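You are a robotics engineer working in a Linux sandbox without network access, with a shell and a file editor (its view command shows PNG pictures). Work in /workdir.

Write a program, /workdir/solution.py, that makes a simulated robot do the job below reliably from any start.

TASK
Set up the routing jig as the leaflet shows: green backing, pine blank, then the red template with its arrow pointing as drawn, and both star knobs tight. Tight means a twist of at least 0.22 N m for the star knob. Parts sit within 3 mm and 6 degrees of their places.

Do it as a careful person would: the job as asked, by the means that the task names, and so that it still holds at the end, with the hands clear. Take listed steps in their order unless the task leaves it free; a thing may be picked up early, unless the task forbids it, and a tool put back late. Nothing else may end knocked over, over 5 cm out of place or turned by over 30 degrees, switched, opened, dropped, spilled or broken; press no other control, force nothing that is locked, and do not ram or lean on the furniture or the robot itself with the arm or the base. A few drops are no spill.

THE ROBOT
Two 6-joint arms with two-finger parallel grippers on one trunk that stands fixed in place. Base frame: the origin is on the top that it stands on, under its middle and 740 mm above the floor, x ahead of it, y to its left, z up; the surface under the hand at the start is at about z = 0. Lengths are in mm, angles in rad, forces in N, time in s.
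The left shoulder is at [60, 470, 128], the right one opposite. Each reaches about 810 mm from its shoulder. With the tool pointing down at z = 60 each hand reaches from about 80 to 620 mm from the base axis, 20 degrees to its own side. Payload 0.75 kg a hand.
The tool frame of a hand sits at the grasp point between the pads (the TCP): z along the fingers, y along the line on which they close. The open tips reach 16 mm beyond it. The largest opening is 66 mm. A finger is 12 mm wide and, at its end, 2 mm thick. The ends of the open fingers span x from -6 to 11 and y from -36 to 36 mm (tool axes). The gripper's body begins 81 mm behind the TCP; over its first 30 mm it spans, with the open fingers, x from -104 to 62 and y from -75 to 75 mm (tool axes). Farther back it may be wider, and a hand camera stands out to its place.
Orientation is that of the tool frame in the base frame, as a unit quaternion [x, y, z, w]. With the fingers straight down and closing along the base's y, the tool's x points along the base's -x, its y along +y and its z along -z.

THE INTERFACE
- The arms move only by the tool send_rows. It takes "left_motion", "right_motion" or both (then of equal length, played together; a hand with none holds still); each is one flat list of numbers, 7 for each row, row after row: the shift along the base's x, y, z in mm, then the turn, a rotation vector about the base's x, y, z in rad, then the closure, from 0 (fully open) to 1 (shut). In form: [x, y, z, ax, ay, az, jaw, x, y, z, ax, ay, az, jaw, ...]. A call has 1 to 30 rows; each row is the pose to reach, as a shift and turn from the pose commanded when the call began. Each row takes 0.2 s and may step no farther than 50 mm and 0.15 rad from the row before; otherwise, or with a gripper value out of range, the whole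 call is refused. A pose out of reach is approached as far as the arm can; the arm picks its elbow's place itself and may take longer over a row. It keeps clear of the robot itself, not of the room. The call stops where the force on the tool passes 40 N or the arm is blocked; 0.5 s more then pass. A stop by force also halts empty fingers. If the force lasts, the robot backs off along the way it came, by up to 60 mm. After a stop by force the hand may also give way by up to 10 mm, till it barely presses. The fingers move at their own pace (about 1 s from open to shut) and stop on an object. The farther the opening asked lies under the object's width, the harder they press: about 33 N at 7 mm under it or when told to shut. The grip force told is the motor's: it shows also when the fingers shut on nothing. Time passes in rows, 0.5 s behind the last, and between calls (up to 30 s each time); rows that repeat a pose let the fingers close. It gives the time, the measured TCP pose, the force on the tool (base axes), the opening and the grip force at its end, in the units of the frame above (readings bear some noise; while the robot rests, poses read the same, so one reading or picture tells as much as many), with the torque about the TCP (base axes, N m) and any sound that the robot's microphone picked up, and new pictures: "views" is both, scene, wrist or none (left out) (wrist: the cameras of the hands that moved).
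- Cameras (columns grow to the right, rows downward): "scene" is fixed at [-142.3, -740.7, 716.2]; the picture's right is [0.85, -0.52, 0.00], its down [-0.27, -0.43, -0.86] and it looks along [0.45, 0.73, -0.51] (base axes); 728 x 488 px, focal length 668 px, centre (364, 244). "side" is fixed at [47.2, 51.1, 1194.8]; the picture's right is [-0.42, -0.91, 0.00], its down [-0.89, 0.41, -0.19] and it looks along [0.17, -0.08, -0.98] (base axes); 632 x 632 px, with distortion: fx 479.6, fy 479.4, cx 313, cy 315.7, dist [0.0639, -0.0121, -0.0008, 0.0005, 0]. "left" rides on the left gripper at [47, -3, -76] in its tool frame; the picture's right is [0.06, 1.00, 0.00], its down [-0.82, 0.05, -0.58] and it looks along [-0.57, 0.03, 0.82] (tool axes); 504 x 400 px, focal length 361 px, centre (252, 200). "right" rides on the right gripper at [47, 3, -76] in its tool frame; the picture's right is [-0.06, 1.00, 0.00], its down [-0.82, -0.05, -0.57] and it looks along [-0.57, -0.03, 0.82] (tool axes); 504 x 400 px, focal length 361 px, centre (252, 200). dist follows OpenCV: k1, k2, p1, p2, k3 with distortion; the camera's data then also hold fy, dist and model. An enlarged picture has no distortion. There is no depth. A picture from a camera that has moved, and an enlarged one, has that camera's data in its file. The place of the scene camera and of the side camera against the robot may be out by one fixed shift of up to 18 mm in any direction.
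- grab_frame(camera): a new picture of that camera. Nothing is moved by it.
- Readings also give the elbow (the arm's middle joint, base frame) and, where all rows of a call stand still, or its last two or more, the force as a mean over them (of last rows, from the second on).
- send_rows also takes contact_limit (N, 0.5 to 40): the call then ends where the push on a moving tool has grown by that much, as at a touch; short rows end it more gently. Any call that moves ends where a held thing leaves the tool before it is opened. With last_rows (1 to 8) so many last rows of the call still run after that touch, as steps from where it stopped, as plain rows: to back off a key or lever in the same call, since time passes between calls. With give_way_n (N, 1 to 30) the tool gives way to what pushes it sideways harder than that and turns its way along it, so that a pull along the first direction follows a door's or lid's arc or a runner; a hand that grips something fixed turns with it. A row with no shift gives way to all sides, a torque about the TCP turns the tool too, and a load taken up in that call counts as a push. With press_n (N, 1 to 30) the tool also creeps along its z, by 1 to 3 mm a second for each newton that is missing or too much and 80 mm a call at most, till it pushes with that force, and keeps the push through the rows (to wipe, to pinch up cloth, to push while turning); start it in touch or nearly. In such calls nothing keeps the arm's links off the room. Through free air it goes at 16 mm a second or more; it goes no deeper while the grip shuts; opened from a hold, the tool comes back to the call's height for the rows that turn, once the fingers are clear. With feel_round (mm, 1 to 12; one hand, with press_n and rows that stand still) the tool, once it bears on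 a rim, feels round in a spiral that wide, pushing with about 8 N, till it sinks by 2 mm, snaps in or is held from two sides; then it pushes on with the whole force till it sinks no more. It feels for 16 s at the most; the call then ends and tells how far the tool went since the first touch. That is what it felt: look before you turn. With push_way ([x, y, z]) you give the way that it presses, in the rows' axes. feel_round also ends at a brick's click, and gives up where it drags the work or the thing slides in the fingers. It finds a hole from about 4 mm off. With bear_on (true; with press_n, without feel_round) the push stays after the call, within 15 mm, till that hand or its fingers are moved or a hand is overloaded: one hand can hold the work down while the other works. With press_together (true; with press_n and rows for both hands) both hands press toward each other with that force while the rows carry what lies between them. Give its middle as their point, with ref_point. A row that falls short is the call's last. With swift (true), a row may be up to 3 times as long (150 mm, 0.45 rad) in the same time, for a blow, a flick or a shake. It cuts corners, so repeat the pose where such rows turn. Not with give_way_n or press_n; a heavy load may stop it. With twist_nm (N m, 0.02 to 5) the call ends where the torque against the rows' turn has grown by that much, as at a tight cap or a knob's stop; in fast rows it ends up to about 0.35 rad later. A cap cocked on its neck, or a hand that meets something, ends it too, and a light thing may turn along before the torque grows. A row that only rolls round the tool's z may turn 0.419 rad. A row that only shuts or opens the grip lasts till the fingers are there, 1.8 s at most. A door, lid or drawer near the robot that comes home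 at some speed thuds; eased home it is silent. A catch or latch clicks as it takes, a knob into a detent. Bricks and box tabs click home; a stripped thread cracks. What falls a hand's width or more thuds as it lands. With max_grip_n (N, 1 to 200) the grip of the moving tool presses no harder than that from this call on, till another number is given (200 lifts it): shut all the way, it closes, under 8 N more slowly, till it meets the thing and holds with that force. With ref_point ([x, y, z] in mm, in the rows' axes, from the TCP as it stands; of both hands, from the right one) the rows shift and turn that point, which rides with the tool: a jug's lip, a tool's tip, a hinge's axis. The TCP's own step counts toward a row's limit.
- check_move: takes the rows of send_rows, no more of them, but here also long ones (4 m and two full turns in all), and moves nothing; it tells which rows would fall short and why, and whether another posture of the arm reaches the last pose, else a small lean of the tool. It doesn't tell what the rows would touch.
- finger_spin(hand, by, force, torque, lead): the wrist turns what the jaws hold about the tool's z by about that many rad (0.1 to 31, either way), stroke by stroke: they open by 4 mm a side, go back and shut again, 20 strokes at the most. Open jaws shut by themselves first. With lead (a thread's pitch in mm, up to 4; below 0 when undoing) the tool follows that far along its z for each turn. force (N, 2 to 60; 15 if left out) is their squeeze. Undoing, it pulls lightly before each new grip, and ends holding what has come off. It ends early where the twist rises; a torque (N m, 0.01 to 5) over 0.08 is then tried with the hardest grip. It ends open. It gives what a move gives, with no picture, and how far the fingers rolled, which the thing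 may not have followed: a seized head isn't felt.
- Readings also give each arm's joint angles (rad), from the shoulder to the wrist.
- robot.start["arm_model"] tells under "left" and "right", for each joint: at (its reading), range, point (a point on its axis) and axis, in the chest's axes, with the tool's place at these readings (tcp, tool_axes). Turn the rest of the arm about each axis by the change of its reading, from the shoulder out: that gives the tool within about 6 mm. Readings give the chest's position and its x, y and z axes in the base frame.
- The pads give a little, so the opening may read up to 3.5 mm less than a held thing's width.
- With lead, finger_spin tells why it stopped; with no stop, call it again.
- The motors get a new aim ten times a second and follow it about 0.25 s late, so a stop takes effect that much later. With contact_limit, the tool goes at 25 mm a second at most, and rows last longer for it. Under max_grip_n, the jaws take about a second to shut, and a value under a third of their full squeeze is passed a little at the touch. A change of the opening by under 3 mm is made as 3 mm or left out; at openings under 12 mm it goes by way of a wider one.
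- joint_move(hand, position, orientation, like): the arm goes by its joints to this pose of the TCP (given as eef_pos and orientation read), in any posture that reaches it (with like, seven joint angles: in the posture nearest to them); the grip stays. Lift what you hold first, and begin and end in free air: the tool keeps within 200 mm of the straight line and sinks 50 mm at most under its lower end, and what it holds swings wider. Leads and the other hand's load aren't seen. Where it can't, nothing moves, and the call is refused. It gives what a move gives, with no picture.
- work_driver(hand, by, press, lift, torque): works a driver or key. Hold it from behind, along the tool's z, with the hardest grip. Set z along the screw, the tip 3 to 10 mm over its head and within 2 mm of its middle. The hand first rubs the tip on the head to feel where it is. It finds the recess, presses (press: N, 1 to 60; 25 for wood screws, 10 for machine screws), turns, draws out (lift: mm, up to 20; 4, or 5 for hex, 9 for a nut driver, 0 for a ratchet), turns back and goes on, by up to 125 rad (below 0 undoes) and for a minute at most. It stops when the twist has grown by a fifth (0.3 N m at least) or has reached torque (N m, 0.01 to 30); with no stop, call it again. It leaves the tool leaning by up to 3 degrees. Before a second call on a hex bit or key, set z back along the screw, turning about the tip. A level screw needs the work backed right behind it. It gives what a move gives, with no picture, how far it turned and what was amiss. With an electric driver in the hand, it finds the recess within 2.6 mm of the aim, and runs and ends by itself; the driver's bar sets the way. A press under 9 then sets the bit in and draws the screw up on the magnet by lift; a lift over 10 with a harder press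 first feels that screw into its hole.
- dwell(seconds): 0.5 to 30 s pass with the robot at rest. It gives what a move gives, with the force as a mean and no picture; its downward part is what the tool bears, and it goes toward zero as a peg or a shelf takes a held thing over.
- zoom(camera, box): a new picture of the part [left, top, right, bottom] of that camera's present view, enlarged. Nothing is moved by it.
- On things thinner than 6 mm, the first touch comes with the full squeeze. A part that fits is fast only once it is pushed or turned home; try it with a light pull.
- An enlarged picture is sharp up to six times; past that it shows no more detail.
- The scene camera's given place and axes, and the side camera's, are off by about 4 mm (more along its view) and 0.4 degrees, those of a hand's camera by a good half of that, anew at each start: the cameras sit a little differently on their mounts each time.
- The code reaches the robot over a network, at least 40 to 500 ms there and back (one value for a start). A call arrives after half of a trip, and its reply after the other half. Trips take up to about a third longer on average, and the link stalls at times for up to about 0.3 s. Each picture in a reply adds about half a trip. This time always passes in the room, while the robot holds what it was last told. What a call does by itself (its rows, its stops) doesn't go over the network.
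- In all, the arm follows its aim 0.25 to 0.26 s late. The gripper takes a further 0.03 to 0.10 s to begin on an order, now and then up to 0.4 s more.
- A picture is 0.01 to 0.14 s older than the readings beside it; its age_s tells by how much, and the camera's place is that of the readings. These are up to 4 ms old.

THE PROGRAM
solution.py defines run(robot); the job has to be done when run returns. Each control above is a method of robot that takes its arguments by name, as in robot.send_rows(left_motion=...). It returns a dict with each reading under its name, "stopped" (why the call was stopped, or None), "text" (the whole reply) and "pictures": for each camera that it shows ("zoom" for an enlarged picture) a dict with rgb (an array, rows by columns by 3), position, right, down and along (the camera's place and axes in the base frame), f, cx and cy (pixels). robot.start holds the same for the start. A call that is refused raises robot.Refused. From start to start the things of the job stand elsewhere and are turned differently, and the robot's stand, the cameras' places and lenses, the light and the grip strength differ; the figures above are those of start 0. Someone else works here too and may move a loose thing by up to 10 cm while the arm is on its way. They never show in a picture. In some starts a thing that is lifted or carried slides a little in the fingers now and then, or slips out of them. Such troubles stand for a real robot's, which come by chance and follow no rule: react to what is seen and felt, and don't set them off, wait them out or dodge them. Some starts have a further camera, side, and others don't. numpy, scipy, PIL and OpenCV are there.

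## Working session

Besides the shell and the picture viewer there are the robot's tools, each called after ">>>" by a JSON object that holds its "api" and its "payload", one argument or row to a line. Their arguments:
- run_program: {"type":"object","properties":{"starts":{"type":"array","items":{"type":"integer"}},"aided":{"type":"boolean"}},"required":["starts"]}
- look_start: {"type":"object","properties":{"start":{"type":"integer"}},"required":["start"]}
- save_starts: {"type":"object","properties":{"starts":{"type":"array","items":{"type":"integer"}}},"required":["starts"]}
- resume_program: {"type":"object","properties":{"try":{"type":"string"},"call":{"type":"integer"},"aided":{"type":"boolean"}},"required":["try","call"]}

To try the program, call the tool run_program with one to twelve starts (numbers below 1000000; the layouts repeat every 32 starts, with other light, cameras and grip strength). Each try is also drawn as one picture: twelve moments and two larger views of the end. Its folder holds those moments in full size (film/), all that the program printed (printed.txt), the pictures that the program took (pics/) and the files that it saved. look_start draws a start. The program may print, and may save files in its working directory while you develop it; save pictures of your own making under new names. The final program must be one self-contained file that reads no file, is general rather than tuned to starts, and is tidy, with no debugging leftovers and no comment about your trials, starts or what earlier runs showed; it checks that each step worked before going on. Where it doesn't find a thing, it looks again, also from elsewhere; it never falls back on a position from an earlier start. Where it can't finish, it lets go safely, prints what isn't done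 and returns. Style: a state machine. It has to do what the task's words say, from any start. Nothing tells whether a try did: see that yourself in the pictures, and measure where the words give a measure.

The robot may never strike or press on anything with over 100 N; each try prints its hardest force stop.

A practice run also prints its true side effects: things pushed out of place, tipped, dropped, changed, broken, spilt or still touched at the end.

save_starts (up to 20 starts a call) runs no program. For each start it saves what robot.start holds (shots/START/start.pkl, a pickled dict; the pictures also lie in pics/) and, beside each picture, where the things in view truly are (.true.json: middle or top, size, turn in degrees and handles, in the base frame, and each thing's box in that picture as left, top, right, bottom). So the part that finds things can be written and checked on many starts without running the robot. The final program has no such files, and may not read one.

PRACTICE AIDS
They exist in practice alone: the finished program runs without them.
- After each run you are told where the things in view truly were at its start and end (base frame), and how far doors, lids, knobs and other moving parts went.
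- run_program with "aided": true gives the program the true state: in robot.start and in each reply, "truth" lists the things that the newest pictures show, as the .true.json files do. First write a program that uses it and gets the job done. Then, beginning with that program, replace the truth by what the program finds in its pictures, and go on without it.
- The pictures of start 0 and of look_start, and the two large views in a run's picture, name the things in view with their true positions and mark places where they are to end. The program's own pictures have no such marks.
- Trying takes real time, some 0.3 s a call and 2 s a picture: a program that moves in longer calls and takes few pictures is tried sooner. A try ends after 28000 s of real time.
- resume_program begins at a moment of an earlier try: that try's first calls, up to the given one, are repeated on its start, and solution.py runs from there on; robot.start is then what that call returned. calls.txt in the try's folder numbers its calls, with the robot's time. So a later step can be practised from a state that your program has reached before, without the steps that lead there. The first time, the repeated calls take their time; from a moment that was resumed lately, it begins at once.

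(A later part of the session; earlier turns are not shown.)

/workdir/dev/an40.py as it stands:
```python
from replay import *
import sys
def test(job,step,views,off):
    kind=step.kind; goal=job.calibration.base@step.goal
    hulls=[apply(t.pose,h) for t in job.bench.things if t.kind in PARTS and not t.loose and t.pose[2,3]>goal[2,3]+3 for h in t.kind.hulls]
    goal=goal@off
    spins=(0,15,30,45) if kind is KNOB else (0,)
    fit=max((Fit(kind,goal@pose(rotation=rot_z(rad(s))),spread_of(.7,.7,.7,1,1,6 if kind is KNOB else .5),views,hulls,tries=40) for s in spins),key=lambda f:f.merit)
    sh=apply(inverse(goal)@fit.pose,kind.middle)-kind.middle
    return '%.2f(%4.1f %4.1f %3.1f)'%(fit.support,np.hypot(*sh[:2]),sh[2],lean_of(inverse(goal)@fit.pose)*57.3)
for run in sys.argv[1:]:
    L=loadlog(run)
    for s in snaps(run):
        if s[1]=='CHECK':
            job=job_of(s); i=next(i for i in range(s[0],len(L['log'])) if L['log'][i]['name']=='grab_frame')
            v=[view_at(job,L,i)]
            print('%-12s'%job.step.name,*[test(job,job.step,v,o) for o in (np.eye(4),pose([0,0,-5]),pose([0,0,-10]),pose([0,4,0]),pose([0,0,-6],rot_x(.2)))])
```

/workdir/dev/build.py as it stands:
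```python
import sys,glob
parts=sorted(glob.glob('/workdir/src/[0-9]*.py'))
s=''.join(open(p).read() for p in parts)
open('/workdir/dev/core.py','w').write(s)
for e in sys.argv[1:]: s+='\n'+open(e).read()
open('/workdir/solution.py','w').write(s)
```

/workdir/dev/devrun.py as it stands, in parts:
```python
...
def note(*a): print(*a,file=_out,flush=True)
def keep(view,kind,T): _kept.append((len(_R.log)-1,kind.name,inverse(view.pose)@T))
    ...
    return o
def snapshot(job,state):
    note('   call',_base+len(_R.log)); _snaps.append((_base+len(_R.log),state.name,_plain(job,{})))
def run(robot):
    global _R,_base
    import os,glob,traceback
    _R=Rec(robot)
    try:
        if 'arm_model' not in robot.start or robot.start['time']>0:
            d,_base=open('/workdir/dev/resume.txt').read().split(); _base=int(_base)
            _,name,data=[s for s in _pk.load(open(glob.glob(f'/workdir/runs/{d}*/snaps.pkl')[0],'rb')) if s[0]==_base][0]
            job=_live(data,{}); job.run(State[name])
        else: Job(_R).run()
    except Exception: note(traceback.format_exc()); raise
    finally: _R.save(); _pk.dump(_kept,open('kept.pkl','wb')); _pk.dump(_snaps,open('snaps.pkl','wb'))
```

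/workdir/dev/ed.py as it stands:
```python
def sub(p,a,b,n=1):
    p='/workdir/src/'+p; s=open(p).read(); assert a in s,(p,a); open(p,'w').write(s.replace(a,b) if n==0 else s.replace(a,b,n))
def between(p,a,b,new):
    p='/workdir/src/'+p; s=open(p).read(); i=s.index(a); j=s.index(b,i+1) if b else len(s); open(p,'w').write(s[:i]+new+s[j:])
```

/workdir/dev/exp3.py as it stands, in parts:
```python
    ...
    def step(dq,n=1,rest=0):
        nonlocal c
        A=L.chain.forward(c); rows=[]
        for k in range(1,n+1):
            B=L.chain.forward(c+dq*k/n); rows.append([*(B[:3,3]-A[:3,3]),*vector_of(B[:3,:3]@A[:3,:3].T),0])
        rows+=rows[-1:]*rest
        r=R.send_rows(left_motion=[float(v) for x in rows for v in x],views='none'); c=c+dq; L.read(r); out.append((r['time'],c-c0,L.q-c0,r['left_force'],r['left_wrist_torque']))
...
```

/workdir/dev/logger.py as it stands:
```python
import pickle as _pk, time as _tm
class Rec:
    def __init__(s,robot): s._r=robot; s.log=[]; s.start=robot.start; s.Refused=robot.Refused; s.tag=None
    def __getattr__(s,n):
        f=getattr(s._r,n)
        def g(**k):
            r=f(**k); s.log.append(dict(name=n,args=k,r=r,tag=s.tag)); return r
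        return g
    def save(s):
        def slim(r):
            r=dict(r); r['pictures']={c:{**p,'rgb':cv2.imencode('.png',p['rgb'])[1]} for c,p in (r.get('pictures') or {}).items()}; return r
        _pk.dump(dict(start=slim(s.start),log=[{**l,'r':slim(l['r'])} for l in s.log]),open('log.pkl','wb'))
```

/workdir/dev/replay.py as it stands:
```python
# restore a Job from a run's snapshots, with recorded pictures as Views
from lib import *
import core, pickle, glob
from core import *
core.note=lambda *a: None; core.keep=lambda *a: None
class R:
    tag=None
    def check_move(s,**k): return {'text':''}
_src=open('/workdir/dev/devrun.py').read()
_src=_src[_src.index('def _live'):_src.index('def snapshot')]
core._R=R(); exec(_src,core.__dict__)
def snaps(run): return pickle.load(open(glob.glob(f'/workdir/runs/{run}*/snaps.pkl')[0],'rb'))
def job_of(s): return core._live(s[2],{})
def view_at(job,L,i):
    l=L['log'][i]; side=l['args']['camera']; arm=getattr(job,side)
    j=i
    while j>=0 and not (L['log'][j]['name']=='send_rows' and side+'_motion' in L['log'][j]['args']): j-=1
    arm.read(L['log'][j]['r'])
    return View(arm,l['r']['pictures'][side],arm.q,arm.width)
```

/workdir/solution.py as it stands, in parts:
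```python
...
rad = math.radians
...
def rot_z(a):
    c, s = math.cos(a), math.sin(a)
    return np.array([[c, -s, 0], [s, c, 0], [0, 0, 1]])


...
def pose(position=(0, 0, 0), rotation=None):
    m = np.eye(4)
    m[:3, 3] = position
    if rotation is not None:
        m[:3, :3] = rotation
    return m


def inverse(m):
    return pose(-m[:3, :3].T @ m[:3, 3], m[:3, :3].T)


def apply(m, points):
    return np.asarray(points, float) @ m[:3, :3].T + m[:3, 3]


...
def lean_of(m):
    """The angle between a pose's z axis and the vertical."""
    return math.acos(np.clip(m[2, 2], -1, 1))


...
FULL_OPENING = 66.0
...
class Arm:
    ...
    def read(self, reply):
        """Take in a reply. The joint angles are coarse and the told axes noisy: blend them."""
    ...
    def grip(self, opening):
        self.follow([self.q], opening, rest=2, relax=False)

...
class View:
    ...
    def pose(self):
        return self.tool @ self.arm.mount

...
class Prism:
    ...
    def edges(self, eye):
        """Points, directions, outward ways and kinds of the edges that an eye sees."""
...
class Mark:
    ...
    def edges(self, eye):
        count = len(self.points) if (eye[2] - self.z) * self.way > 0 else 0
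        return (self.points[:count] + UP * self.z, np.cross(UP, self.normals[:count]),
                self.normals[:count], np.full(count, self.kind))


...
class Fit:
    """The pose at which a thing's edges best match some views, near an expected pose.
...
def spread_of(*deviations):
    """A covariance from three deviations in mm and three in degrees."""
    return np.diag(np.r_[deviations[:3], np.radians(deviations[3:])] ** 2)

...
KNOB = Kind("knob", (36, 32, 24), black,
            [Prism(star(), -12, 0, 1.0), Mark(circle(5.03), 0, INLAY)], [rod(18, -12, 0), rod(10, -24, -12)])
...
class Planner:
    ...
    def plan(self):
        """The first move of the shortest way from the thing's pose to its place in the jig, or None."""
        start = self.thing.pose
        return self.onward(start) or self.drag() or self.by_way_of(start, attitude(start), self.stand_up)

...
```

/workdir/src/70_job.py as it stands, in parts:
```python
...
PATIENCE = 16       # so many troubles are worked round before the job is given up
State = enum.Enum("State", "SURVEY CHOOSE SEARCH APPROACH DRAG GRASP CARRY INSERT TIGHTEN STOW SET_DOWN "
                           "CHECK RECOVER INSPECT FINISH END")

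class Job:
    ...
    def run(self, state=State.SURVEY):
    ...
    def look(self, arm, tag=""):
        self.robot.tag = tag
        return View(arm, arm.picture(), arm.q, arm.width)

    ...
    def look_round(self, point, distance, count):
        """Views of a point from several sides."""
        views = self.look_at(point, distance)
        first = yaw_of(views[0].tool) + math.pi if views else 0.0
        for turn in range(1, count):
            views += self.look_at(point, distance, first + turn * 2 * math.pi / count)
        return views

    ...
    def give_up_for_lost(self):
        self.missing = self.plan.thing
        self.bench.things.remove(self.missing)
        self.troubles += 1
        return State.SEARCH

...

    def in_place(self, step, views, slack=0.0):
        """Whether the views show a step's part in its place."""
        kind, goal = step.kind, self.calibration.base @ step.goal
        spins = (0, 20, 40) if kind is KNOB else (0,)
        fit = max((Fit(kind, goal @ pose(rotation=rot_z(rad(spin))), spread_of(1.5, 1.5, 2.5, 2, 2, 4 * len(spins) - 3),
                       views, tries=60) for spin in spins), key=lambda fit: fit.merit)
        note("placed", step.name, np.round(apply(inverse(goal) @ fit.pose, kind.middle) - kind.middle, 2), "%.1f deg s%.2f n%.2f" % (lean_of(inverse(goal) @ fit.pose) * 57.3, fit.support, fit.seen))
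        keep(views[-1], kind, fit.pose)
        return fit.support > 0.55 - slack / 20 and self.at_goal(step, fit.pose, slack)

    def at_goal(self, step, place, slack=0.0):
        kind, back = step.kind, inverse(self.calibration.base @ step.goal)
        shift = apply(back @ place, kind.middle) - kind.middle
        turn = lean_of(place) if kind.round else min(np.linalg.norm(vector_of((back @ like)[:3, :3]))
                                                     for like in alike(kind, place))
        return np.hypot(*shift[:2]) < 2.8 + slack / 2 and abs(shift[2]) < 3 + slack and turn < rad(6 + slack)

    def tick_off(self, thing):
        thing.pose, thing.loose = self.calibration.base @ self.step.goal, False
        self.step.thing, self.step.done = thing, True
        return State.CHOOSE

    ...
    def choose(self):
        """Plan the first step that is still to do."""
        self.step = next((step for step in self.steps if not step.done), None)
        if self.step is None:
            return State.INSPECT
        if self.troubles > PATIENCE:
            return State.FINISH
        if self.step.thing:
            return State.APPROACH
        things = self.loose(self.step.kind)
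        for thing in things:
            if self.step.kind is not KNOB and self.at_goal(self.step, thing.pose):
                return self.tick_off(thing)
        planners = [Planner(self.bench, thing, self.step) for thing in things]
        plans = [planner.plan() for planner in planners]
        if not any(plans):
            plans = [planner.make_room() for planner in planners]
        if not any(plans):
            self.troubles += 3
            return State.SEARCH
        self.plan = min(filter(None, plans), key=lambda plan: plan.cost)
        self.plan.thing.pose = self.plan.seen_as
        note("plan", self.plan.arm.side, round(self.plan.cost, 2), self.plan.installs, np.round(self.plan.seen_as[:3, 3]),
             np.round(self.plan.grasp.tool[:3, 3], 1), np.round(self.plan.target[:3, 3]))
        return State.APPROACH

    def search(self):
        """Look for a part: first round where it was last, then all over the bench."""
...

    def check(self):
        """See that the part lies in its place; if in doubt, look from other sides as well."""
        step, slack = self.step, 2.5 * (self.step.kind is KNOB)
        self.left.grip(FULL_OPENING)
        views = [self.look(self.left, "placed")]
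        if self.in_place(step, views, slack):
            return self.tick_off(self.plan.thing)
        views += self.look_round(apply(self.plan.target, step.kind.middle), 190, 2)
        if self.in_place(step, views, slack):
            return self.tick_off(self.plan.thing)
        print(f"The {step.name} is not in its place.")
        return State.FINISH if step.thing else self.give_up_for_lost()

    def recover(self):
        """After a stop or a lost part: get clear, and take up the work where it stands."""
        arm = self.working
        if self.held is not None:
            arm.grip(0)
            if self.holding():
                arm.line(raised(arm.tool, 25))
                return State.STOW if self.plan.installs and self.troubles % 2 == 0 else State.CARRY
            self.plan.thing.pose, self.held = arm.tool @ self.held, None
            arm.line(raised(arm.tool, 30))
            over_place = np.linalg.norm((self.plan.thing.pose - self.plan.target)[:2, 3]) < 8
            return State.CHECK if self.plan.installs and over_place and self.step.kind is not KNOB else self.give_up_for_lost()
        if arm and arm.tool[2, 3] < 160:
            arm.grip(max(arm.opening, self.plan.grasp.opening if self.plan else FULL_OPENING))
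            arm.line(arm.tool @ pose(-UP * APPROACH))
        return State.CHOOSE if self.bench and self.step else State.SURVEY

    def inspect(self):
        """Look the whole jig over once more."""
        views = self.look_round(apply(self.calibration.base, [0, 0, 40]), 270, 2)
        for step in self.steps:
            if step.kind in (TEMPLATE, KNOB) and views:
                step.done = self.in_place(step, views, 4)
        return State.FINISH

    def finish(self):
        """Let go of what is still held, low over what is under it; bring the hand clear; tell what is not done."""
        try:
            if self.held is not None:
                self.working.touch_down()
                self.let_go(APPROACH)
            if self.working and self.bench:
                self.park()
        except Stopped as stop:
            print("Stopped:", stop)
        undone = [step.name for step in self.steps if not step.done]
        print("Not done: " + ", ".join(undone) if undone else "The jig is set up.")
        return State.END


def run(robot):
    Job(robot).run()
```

```bash
cd /workdir/dev; sed -i 's/spread_of(.7,.7,.7,1,1,6 if kind is KNOB else .5)/spread_of(1,1,4,2,2,8 if kind is KNOB else 1)/' an40.py; python3 an40.py 019_start2 019_start7 019_start12
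```

```text
fence        1.00( 0.4 -0.5 0.6) 1.00( 0.6  3.9 0.9) 1.00( 0.8  8.4 1.1) 0.93( 5.0 -3.4 4.1) 0.94( 0.4  5.9 3.8)
left peg     0.88( 1.2  1.6 3.3) 0.83( 1.4  6.0 3.2) 0.85( 2.0  9.4 3.2) 0.72( 2.4  5.7 0.3) 0.57( 0.8  5.9 1.5)
right peg    0.76( 0.9 -0.2 0.8) 0.77( 1.1  4.6 0.9) 0.30( 0.6 -0.5 0.6) 0.74( 2.5  1.8 0.1) 0.75( 2.8  6.0 10.4)
backing      0.94( 0.7 -1.1 0.2) 0.94( 0.6  2.3 1.0) 0.94( 0.8  5.8 1.9) 0.94( 2.8  1.2 1.5) 0.74( 0.6  1.9 2.2)
blank        0.88( 0.0  0.4 1.3) 0.89( 0.2  5.0 1.3) 0.89( 0.4  9.5 1.3) 0.86( 4.0  0.3 1.1) 0.78( 0.3  7.4 1.6)
template     0.91( 0.3  0.6 0.4) 0.91( 0.2  5.4 0.4) 0.90( 0.2 10.3 0.4) 0.91( 4.2  0.6 0.4) 0.90( 0.3  6.4 10.7)
left collar  0.92( 0.7  2.4 4.0) 0.92( 0.6  6.7 4.2) 0.91( 0.6 10.7 4.6) 0.12( 1.5 -2.6 0.6) 0.77( 1.6  9.4 5.8)
right collar 1.00( 0.6  4.1 0.9) 1.00( 0.5  7.6 0.8) 0.95( 0.5 11.0 0.7) 0.07( 1.2  0.7 0.1) 0.96( 0.6  7.0 5.6)
left knob    0.74( 0.7  1.6 1.5) 0.75( 0.7  6.4 1.4) 0.75( 0.6 11.2 1.2) 0.73( 4.3  1.3 1.2) 0.77( 1.0  7.2 9.8)
right knob   0.76( 1.2  1.6 1.8) 0.76( 1.2  6.4 1.8) 0.75( 1.1 11.1 1.7) 0.75( 3.5  1.1 1.7) 0.74( 0.8  6.6 10.2)
fence        1.00( 0.3  0.1 0.7) 1.00( 0.6  4.4 0.5) 1.00( 0.9  8.6 0.2) 1.00( 3.8 -0.3 0.5) 0.77( 0.4  5.5 4.8)
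left peg     0.85( 0.5 -0.3 0.4) 0.85( 0.5  4.1 0.5) 0.82( 0.6  8.4 0.5) 0.84( 3.5 -0.8 0.4) 0.72( 0.4  3.5 3.8)
right peg    0.91( 1.6 -2.7 2.9) 0.93( 1.7  2.0 2.9) 0.93( 1.8  6.5 2.9) 0.92( 4.7 -2.0 2.9) 0.66( 1.0  4.5 4.1)
backing      0.94( 0.2 -0.9 0.5) 0.94( 0.4  2.6 0.6) 0.94( 0.8  6.1 1.4) 0.94( 3.6  1.8 2.1) 0.66( 1.4  2.7 2.4)
blank        0.92( 0.8 -0.8 0.8) 0.94( 0.8  3.7 0.9) 0.92( 0.8  8.3 0.9) 0.94( 3.2 -0.9 0.7) 0.80( 0.9  6.4 1.5)
template     0.95( 0.6  0.9 0.9) 0.94( 0.6  5.9 0.9) 0.93( 0.4 10.4 0.8) 0.94( 4.3  0.8 0.8) 0.95( 0.6  6.8 10.0)
left collar  0.90( 0.5  1.3 0.2) 0.90( 0.5  6.0 0.1) 0.90( 0.5 10.5 0.2) 0.90( 4.5  0.8 0.1) 0.89( 1.0  6.0 5.6)
right collar 1.00( 0.3  2.5 2.0) 0.99( 0.3  6.9 2.1) 0.97( 0.3 11.2 2.2) 1.00( 3.6  2.6 2.0) 1.00( 1.1  7.9 10.0)
left knob    0.77( 1.8  1.4 1.6) 0.77( 1.7  6.2 1.5) 0.77( 1.6 10.9 1.5) 0.77( 4.7  1.1 1.5) 0.83( 0.8  2.8 4.4)
right knob   0.82( 0.7  0.7 1.5) 0.83( 0.7  5.5 1.4) 0.83( 0.6 10.3 1.4) 0.83( 3.6  0.5 1.5) 0.80( 0.4  5.1 6.5)
fence        1.00( 0.4 -0.3 0.6) 1.00( 0.7  4.0 0.7) 1.00( 1.0  8.2 0.9) 1.00( 3.9 -0.7 0.4) 0.66( 0.5  6.1 1.9)
left peg     0.96( 1.7 -1.0 3.0) 0.95( 1.9  3.7 3.0) 0.95( 2.0  8.3 3.0) 0.87( 4.4  2.3 2.2) 0.73( 0.6  6.3 4.7)
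right peg    0.91( 1.5 -1.3 3.3) 0.91( 1.6  3.3 3.4) 0.92( 1.7  8.0 3.3) 0.83( 4.0  0.4 0.3) 0.68( 1.2  6.1 5.9)
backing      0.91( 0.1  0.2 0.4) 0.94( 0.5  3.7 1.1) 0.94( 0.9  7.1 2.0) 0.91( 3.6  2.9 1.6) 0.71( 1.3  3.5 2.6)
blank        0.97( 0.9 -0.9 0.6) 0.97( 0.8  3.7 0.6) 0.97( 0.8  8.3 0.4) 0.95( 4.6  0.1 0.4) 0.80( 0.8  6.4 1.4)
template     0.95( 0.8  1.9 0.2) 0.95( 0.8  6.9 0.2) 0.95( 0.8 11.6 0.2) 0.95( 4.7  1.9 0.2) 0.93( 0.3  7.6 10.7)
left collar  0.92( 0.7  1.6 0.2) 0.93( 0.6  6.1 0.3) 0.93( 0.5 10.6 0.5) 0.92( 4.1  2.3 0.3) 0.90( 0.8  7.4 9.9)
right collar 0.93( 1.1  1.3 1.5) 0.91( 1.0  5.3 1.9) 0.91( 0.9  9.5 2.1) 0.91( 3.1  1.4 1.8) 0.83( 2.4  8.3 4.8)
left knob    0.84( 0.7  0.9 2.3) 0.84( 0.6  5.6 2.3) 0.84( 0.6 10.5 2.2) 0.85( 4.0  1.6 2.2) 0.86( 1.2  5.3 7.8)
right knob   0.78( 1.2  1.0 1.8) 0.79( 1.1  5.7 1.7) 0.79( 1.0 10.3 1.7) 0.82( 3.7  0.5 1.8) 0.82( 0.9  4.1 4.6)
```

```bash
cd /workdir/dev; cat > /tmp/e.py <<'EOF'
from ed import *
f='/workdir/src/70_job.py'
between(f,'    def in_place(self','    def at_goal(','''    def in_place(self, views, slack):
        """Whether the views show the present step's part in its place. Taller parts may hide its edges."""
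        kind, goal = self.step.kind, self.calibration.base @ self.step.goal
        taller = [apply(step.thing.pose, hull) for step in self.steps
                  if step.done and step.goal[2, 3] > self.step.goal[2, 3] + 3 for hull in step.kind.hulls]
        spins = (0, 20, 40) if kind is KNOB else (0,)
        fit = max((Fit(kind, goal @ pose(rotation=rot_z(rad(spin))), spread_of(1, 1, 4, 2, 2, 4 * len(spins) - 3),
                       views, taller, tries=60) for spin in spins), key=lambda fit: fit.merit)
        note("placed", self.step.name, np.round(apply(inverse(goal) @ fit.pose, kind.middle) - kind.middle, 2), "%.1f deg s%.2f n%.2f" % (lean_of(inverse(goal) @ fit.pose) * 57.3, fit.support, fit.seen))
        keep(views[-1], kind, fit.pose)
        return fit.support > 0.55 - slack / 20 and self.at_goal(fit.pose, slack)

''')
sub(f,'''    def at_goal(self, step, place, slack=0.0):
        kind, back = step.kind, inverse(self.calibration.base @ step.goal)''','''    def at_goal(self, place, slack):
        """Whether a measured pose is the present step's goal, with some slack for the doubt in the measurement."""
        kind, back = self.step.kind, inverse(self.calibration.base @ self.step.goal)''')
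sub(f,'self.at_goal(self.step, thing.pose)','self.at_goal(thing.pose, 2)')
between(f,'    def check(self):','    def recover(self):','''    def check(self):
        """See that the part lies in its place; if in doubt, look from other sides as well."""
        self.plan.thing.pose = self.plan.target
        self.left.grip(FULL_OPENING)
        views = [self.look(self.left, "placed")]
        if self.in_place(views, 0.5) or self.in_place(views + self.look_round(self.plan.thing.middle, 190, 2), 2):
            return self.tick_off(self.plan.thing)
        print(f"The {self.step.name} is not in its place.")
        return State.FINISH if self.step.thing else self.give_up_for_lost()

''')
between(f,'    def inspect(self):','    def finish(self):','')
sub(f,'''            return State.INSPECT
        if self.troubles > PATIENCE:
            return State.FINISH''','''XXX''')
sub(f,'''        if self.step is None:
XXX''','''        if self.step is None or self.troubles > PATIENCE:
            return State.FINISH''')
sub(f,'"CHECK RECOVER INSPECT FINISH END"','"CHECK RECOVER FINISH END"')
f='/workdir/dev/devrun.py'
sub(f,'''def snapshot(job,state):
''','''_plans={}
def snapshot(job,state):
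    if state is State.TIGHTEN: _plans[job.step.name]=job.plan
''')
sub(f,'''        else: Job(_R).run()''','''        else:
            job=Job(_R); job.run()
            if os.path.exists('/workdir/dev/retwist') and all(s.done for s in job.steps):
                note('RETWIST'); job.step=job.steps[8]; job.plan=_plans[job.step.name]; job.step.done=False; job.run(State.APPROACH)''')
EOF
cat ed.py; PYTHONPATH=. python3 /tmp/e.py; cd ..; python3 dev/build.py dev/logger.py dev/devrun.py; touch dev/retwist; python3 -c "import ast;ast.parse(open('solution.py').read())"; grep -n "def in_place" -A22 src/70_job.py | tail -12
```

```text
def sub(p,a,b,n=1):
    p='/workdir/src/'+p; s=open(p).read(); assert a in s,(p,a); open(p,'w').write(s.replace(a,b) if n==0 else s.replace(a,b,n))
def between(p,a,b,new):
    p='/workdir/src/'+p; s=open(p).read(); i=s.index(a); j=s.index(b,i+1) if b else len(s); open(p,'w').write(s[:i]+new+s[j:])
208-        kind, back = step.kind, inverse(self.calibration.base @ step.goal)
209-        shift = apply(back @ place, kind.middle) - kind.middle
210-        turn = lean_of(place) if kind.round else min(np.linalg.norm(vector_of((back @ like)[:3, :3]))
211-                                                     for like in alike(kind, place))
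212-        return np.hypot(*shift[:2]) < 2.8 + slack / 2 and abs(shift[2]) < 3 + slack and turn < rad(6 + slack)
213-
214-    def tick_off(self, thing):
215-        thing.pose, thing.loose = self.calibration.base @ self.step.goal, False
216-        self.step.thing, self.step.done = thing, True
217-        return State.CHOOSE
218-
219-    # --- The statesTraceback (most recent call last):
  File "/tmp/e.py", line 3, in <module>
    between(f,'    def in_place(self','    def at_goal(','''    def in_place(self, views, slack):
    ~~~~~~~^^^^^^^^^^^^^^^^^^^^^^^^^^^^^^^^^^^^^^^^^^^^^^^^^^^^^^^^^^^^^^^^^^^^^^^^^^^^^^^^^^^^^^
            """Whether the views show the present step's part in its place. Taller parts may hide its edges."""
            ^^^^^^^^^^^^^^^^^^^^^^^^^^^^^^^^^^^^^^^^^^^^^^^^^^^^^^^^^^^^^^^^^^^^^^^^^^^^^^^^^^^^^^^^^^^^^^^^^^^
    ...<9 lines>...
    
    
    ''')
    ^^^^
  File "/workdir/dev/ed.py", line 4, in between
    p='/workdir/src/'+p; s=open(p).read(); i=s.index(a); j=s.index(b,i+1) if b else len(s); open(p,'w').write(s[:i]+new+s[j:])
                           ~~~~^^^
FileNotFoundError: [Errno 2] No such file or directory: '/workdir/src//workdir/src/70_job.py'
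```

>>> {"api": "run_program", "payload": {
  "starts": [14,6]
}}

```text
start 14: the program ran to its end; ended at 991 s after 555 calls; force stops 0; side effects: none; picture: runs/020_start14/film.png
truly, at the start (base frame, mm): aluminum fence middle [192.0, -29.0, 10.0], turned 89.0 degrees; fiberboard backing middle [442.0, 242.0, 6.0], turned -86.0 degrees; pine blank middle [356.0, -138.0, 10.0], turned 5.0 degrees; arrow template middle [370.0, 410.0, 16.0], turned -1.0 degrees; stop peg middle [462.0, 24.0, 20.0], turned -109.0 degrees; spacer collar middle [446.0, 25.0, 5.0], turned -175.0 degrees; stop peg middle [248.0, -103.0, 6.0], turned 16.0 degrees; spacer collar middle [229.0, 384.0, 5.0], turned -167.0 degrees; star knob middle [211.0, 190.0, 12.0], turned 177.0 degrees; star knob middle [178.0, 272.0, 12.0], turned 109.0 degrees; cracked pane middle [358.0, -233.0, 67.0], turned 0.0 degrees; peg holder middle [307.0, -22.0, 10.0], turned -91.0 degrees; pane stand middle [358.0, -230.0, 15.0], turned 0.0 degrees; routing jig leaflet middle [593.0, 176.0, 133.0], turned -89.0 degrees; amber pane middle [328.0, -359.0, 78.0], turned -180.0 degrees; lantern roof middle [328.0, -405.0, 165.0], turned -90.0 degrees
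truly, at the end (base frame, mm): aluminum fence middle [376.0, 195.0, 25.0], turned -90.0 degrees; fiberboard backing middle [338.0, 195.0, 24.0], turned -90.0 degrees; pine blank middle [336.0, 196.0, 39.0], turned -90.0 degrees; arrow template middle [338.0, 195.0, 53.0], turned -90.0 degrees; stop peg middle [303.0, 240.0, 24.0], turned -3.0 degrees; spacer collar middle [338.0, 116.0, 62.0], turned -113.0 degrees; stop peg middle [303.0, 150.0, 24.0], turned 74.0 degrees; spacer collar middle [338.0, 274.0, 62.0], turned -168.0 degrees; star knob middle [338.0, 275.0, 79.0], turned -90.0 degrees; star knob middle [338.0, 115.0, 79.0], turned -111.0 degrees; thumb nut middle [282.0, -359.0, 149.0], turned -90.0 degrees; lantern roof middle [328.0, -405.0, 165.0], turned -90.0 degrees; thumb nut middle [374.0, -451.0, 149.0], turned -90.0 degrees; amber pane middle [328.0, -359.0, 78.0], turned -180.0 degrees; amber pane middle [282.0, -405.0, 78.0], turned -90.0 degrees; lantern frame middle [328.0, -405.0, 76.0], turned -90.0 degrees
The jig is set up.

start 6: the program ran to its end; ended at 845 s after 384 calls; force stops 0; side effects: none; picture: runs/020_start6/film.png
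truly, at the start (base frame, mm): aluminum fence middle [278.0, 23.0, 27.0], turned 2.0 degrees; fiberboard backing middle [385.0, 548.0, 6.0], turned 133.0 degrees; pine blank middle [213.0, -91.0, 10.0], turned -5.0 degrees; arrow template middle [348.0, 428.0, 16.0], turned 0.0 degrees; stop peg middle [191.0, 191.0, 20.0], turned -17.0 degrees; spacer collar middle [183.0, 176.0, 5.0], turned -109.0 degrees; stop peg middle [409.0, 395.0, 20.0], turned -160.0 degrees; spacer collar middle [109.0, 138.0, 5.0], turned 29.0 degrees; star knob middle [245.0, 359.0, 12.0], turned 66.0 degrees; star knob middle [124.0, 339.0, 12.0], turned -17.0 degrees; thumb nut middle [374.0, -401.0, 149.0], turned -90.0 degrees; lantern roof middle [328.0, -355.0, 165.0], turned -90.0 degrees; thumb nut middle [282.0, -309.0, 149.0], turned -90.0 degrees; amber pane middle [282.0, -355.0, 78.0], turned -90.0 degrees; amber pane middle [328.0, -309.0, 78.0], turned -180.0 degrees; lantern frame middle [328.0, -355.0, 76.0], turned -90.0 degrees
truly, at the end (base frame, mm): aluminum fence middle [377.0, 245.0, 25.0], turned -90.0 degrees; fiberboard backing middle [337.0, 246.0, 24.0], turned 91.0 degrees; pine blank middle [338.0, 245.0, 39.0], turned 90.0 degrees; arrow template middle [338.0, 245.0, 53.0], turned -90.0 degrees; stop peg middle [303.0, 290.0, 24.0], turned -46.0 degrees; spacer collar middle [338.0, 324.0, 62.0], turned -53.0 degrees; stop peg middle [303.0, 200.0, 24.0], turned -89.0 degrees; spacer collar middle [338.0, 165.0, 62.0], turned -20.0 degrees; star knob middle [338.0, 325.0, 79.0], turned 154.0 degrees; star knob middle [338.0, 166.0, 79.0], turned 138.0 degrees; lantern roof middle [328.0, -355.0, 165.0], turned -90.0 degrees; thumb nut middle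 [282.0, -309.0, 149.0], turned -90.0 degrees; thumb nut middle [374.0, -401.0, 149.0], turned -90.0 degrees; amber pane middle [282.0, -355.0, 78.0], turned -90.0 degrees; amber pane middle [328.0, -401.0, 78.0], turned 0.0 degrees; amber pane middle [328.0, -309.0, 78.0], turned -180.0 degrees
The jig is set up.
```

```bash
cd /workdir/dev; sed -i "s#f='/workdir/src/70_job.py'#f='70_job.py'#; s#f='/workdir/dev/devrun.py'#f='../dev/devrun.py'#" /tmp/e.py; PYTHONPATH=. python3 /tmp/e.py; cd ..; python3 dev/build.py dev/logger.py dev/devrun.py; python3 -c "import ast;ast.parse(open('solution.py').read())"; grep -c INSPECT solution.py
cat > dev/brief.py <<'EOF'
# compact summary of runs: one line per step, with oddities
import sys,re,glob
for pat in sys.argv[1:]:
  for d in sorted(glob.glob(f'/workdir/runs/{pat}*')):
    print('==',d.split('/')[-1]); line=''; name=None; last=''
    for l in open(d+'/out.txt'):
        w=l.split()
        if l.startswith('STATE'):
            n=' '.join(w[2:-2]); s=w[1]; t=w[-1]
            if s!='CHOOSE' and n!=name:
                if line: print(line)
                name=n; line=f'{float(t):4.0f} {n}:'
            if s not in('CHOOSE','APPROACH','CARRY','CHECK','GRASP','INSERT','TIGHTEN'): line+=' '+s
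        elif l.startswith('plan'): line+=f' [{w[1][0]}{float(w[2]):.1f}]'
        elif l.startswith('STOPPED'): line+=' !!'+l[8:70].strip()+'!!'
        elif l.startswith('RETW'): print(line); line='RETWIST'
        elif l.startswith('reached'):
            v=[float(x) for x in re.findall(r'-?[\d.]+(?:e-?\d+)?',l)]; line+=' r%.0f'%v[2]
        elif l.startswith('placed'):
            v=[float(x) for x in re.findall(r'-?\d[\d.]*',l)]; line+=' p(%.1f %.1f %.0f° s%.2f)'%((v[0]**2+v[1]**2)**.5,v[2],v[3],v[4])
        elif l.startswith('near'):
            s=float(re.search(r's(\d\.\d+)',l)[1]); v=[float(x) for x in re.findall(r'-?\d[\d.]*',l)]
            if s<0.7 or max(map(abs,v[:3]))>3: line+=' near(s%.2f %.1f)'%(s,max(map(abs,v[:3])))
        elif l.startswith('held'):
            v=[float(x) for x in re.findall(r'-?\d[\d.]*',l)]
            if (max(map(abs,v[:3]))>3.5 or max(map(abs,v[3:5]))>5) and v[6]>0.7 and not last.startswith('held!'): line+=' held(%.0f %.0f %.0f %.0f° s%.2f)'%(*v[:3],v[4],v[6]); l='held!'
            elif last.startswith('held!'): l='held!'
        elif l.startswith('stroke'): line+='.'
        elif l.startswith('twist'): line+=' %.2f'%float(w[1])
        elif l.startswith('pull'): line+=' pull'
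        elif l.startswith('dragged'): line+=' '+l.strip()
        elif l.startswith('Trace'): line+=' CRASH'
        last=l
    print(line)
EOF
python3 dev/brief.py 020
```

```text
0
== 020_start14
   0 None: SURVEY [l12.0]
  87 fence: DRAG dragged [ 0.64 45.    0.  ] [-3.82 39.64 -0.  ] [ 0.9 -7.7  6.7] SEARCH [l12.0] near(s0.66 1.7) DRAG dragged [ 0.53 27.99  0.  ] [-1.31 18.93 -0.  ] [ 0.8 -5.8  6. ] SEARCH [l12.0] near(s0.74 4.1) DRAG dragged [10.07  9.73  0.  ] [ 1.4  -0.19 -0.  ] [-1.7 -5.4  7.3] SEARCH [l12.0] near(s0.73 4.3) DRAG dragged [ 0.25 14.    0.  ] [-0.28  5.85 -0.  ] [ 0.3 -6.1  8. ] SEARCH [l17.3] SET_DOWN [r8.0] SET_DOWN [l0.1] held(-12 -0 -2 2° s0.89) r-3 p(0.8 -0.1 0° s1.00) [l0.8]
 375 left peg: near(s0.67 1.3) r-2 p(0.2 2.5 1° s0.81) [l21.1]
 427 right peg: SET_DOWN [l10.7] held(1 1 -2 2° s0.72) SET_DOWN [l0.1] near(s0.66 0.6) r-0 p(1.4 -0.9 3° s0.90) [l12.0]
 521 backing: DRAG dragged [10.56 -9.2   0.  ] [ 9.14 -6.01 -0.  ] [-5.2  4.   4.2] SEARCH [l3.1] r22 p(0.6 -0.8 0° s0.95) [r8.7]
 586 blank: held(-1 -2 0 0° s0.98) SET_DOWN [l0.9] r3 p(0.6 -0.9 0° s0.88) [l1.1]
 655 template: r1 p(0.7 0.9 0° s0.94) [l1.0]
 698 left collar: r0 p(0.7 1.1 0° s0.85) [l1.2]
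 735 right collar: r0 p(1.1 1.4 1° s0.78) [l0.0]
 780 left knob: pull...... 0.24 0.35 0.43 0.52. p(0.7 0.7 3° s0.82) [l0.8]
 879 right knob: pull...... 0.26 0.43 0.46 0.63. p(0.5 1.8 2° s0.77)
 975 None: INSPECT p(0.5 -1.7 0° s0.80) p(0.5 -1.1 1° s0.74) p(0.6 -1.9 2° s0.76) FINISH
== 020_start6
   0 None: SURVEY [l0.2]
  91 fence: held(-4 0 1 2° s0.98) r-0 p(0.6 -0.1 0° s1.00) [l0.1]
 154 left peg: held(1 0 -4 -3° s0.88) r16 held(1 -0 -1 -8° s0.88) r6 p(1.3 -1.1 2° s0.89) [l0.7]
 227 right peg: near(s0.68 0.6) r15 r-1 p(1.5 -1.4 3° s0.94) [l0.9]
 306 backing: r23 p(0.6 -1.1 1° s0.96) [r6.1]
 352 blank: SET_DOWN [l0.9] r5 p(1.0 -0.8 1° s0.95) [l1.1]
 447 template: r2 p(0.9 1.0 1° s0.93) [l1.0]
 499 left collar: r1 p(0.6 1.2 0° s0.85) [l1.9]
 535 right collar: held(-0 -0 3 -12° s0.72) r0 p(0.0 1.0 4° s0.92) [l0.1]
 588 left knob: pull...... 0.37 0.36 0.50. p(1.5 1.9 2° s0.79) [l6.5]
 694 right knob: SET_DOWN [l0.0] pull...... 0.33 0.43 0.57. p(0.9 1.4 2° s0.81)
 828 None: INSPECT p(0.4 0.1 1° s0.79) p(1.2 1.2 1° s0.79) p(0.8 -0.3 3° s0.82) FINISH
```

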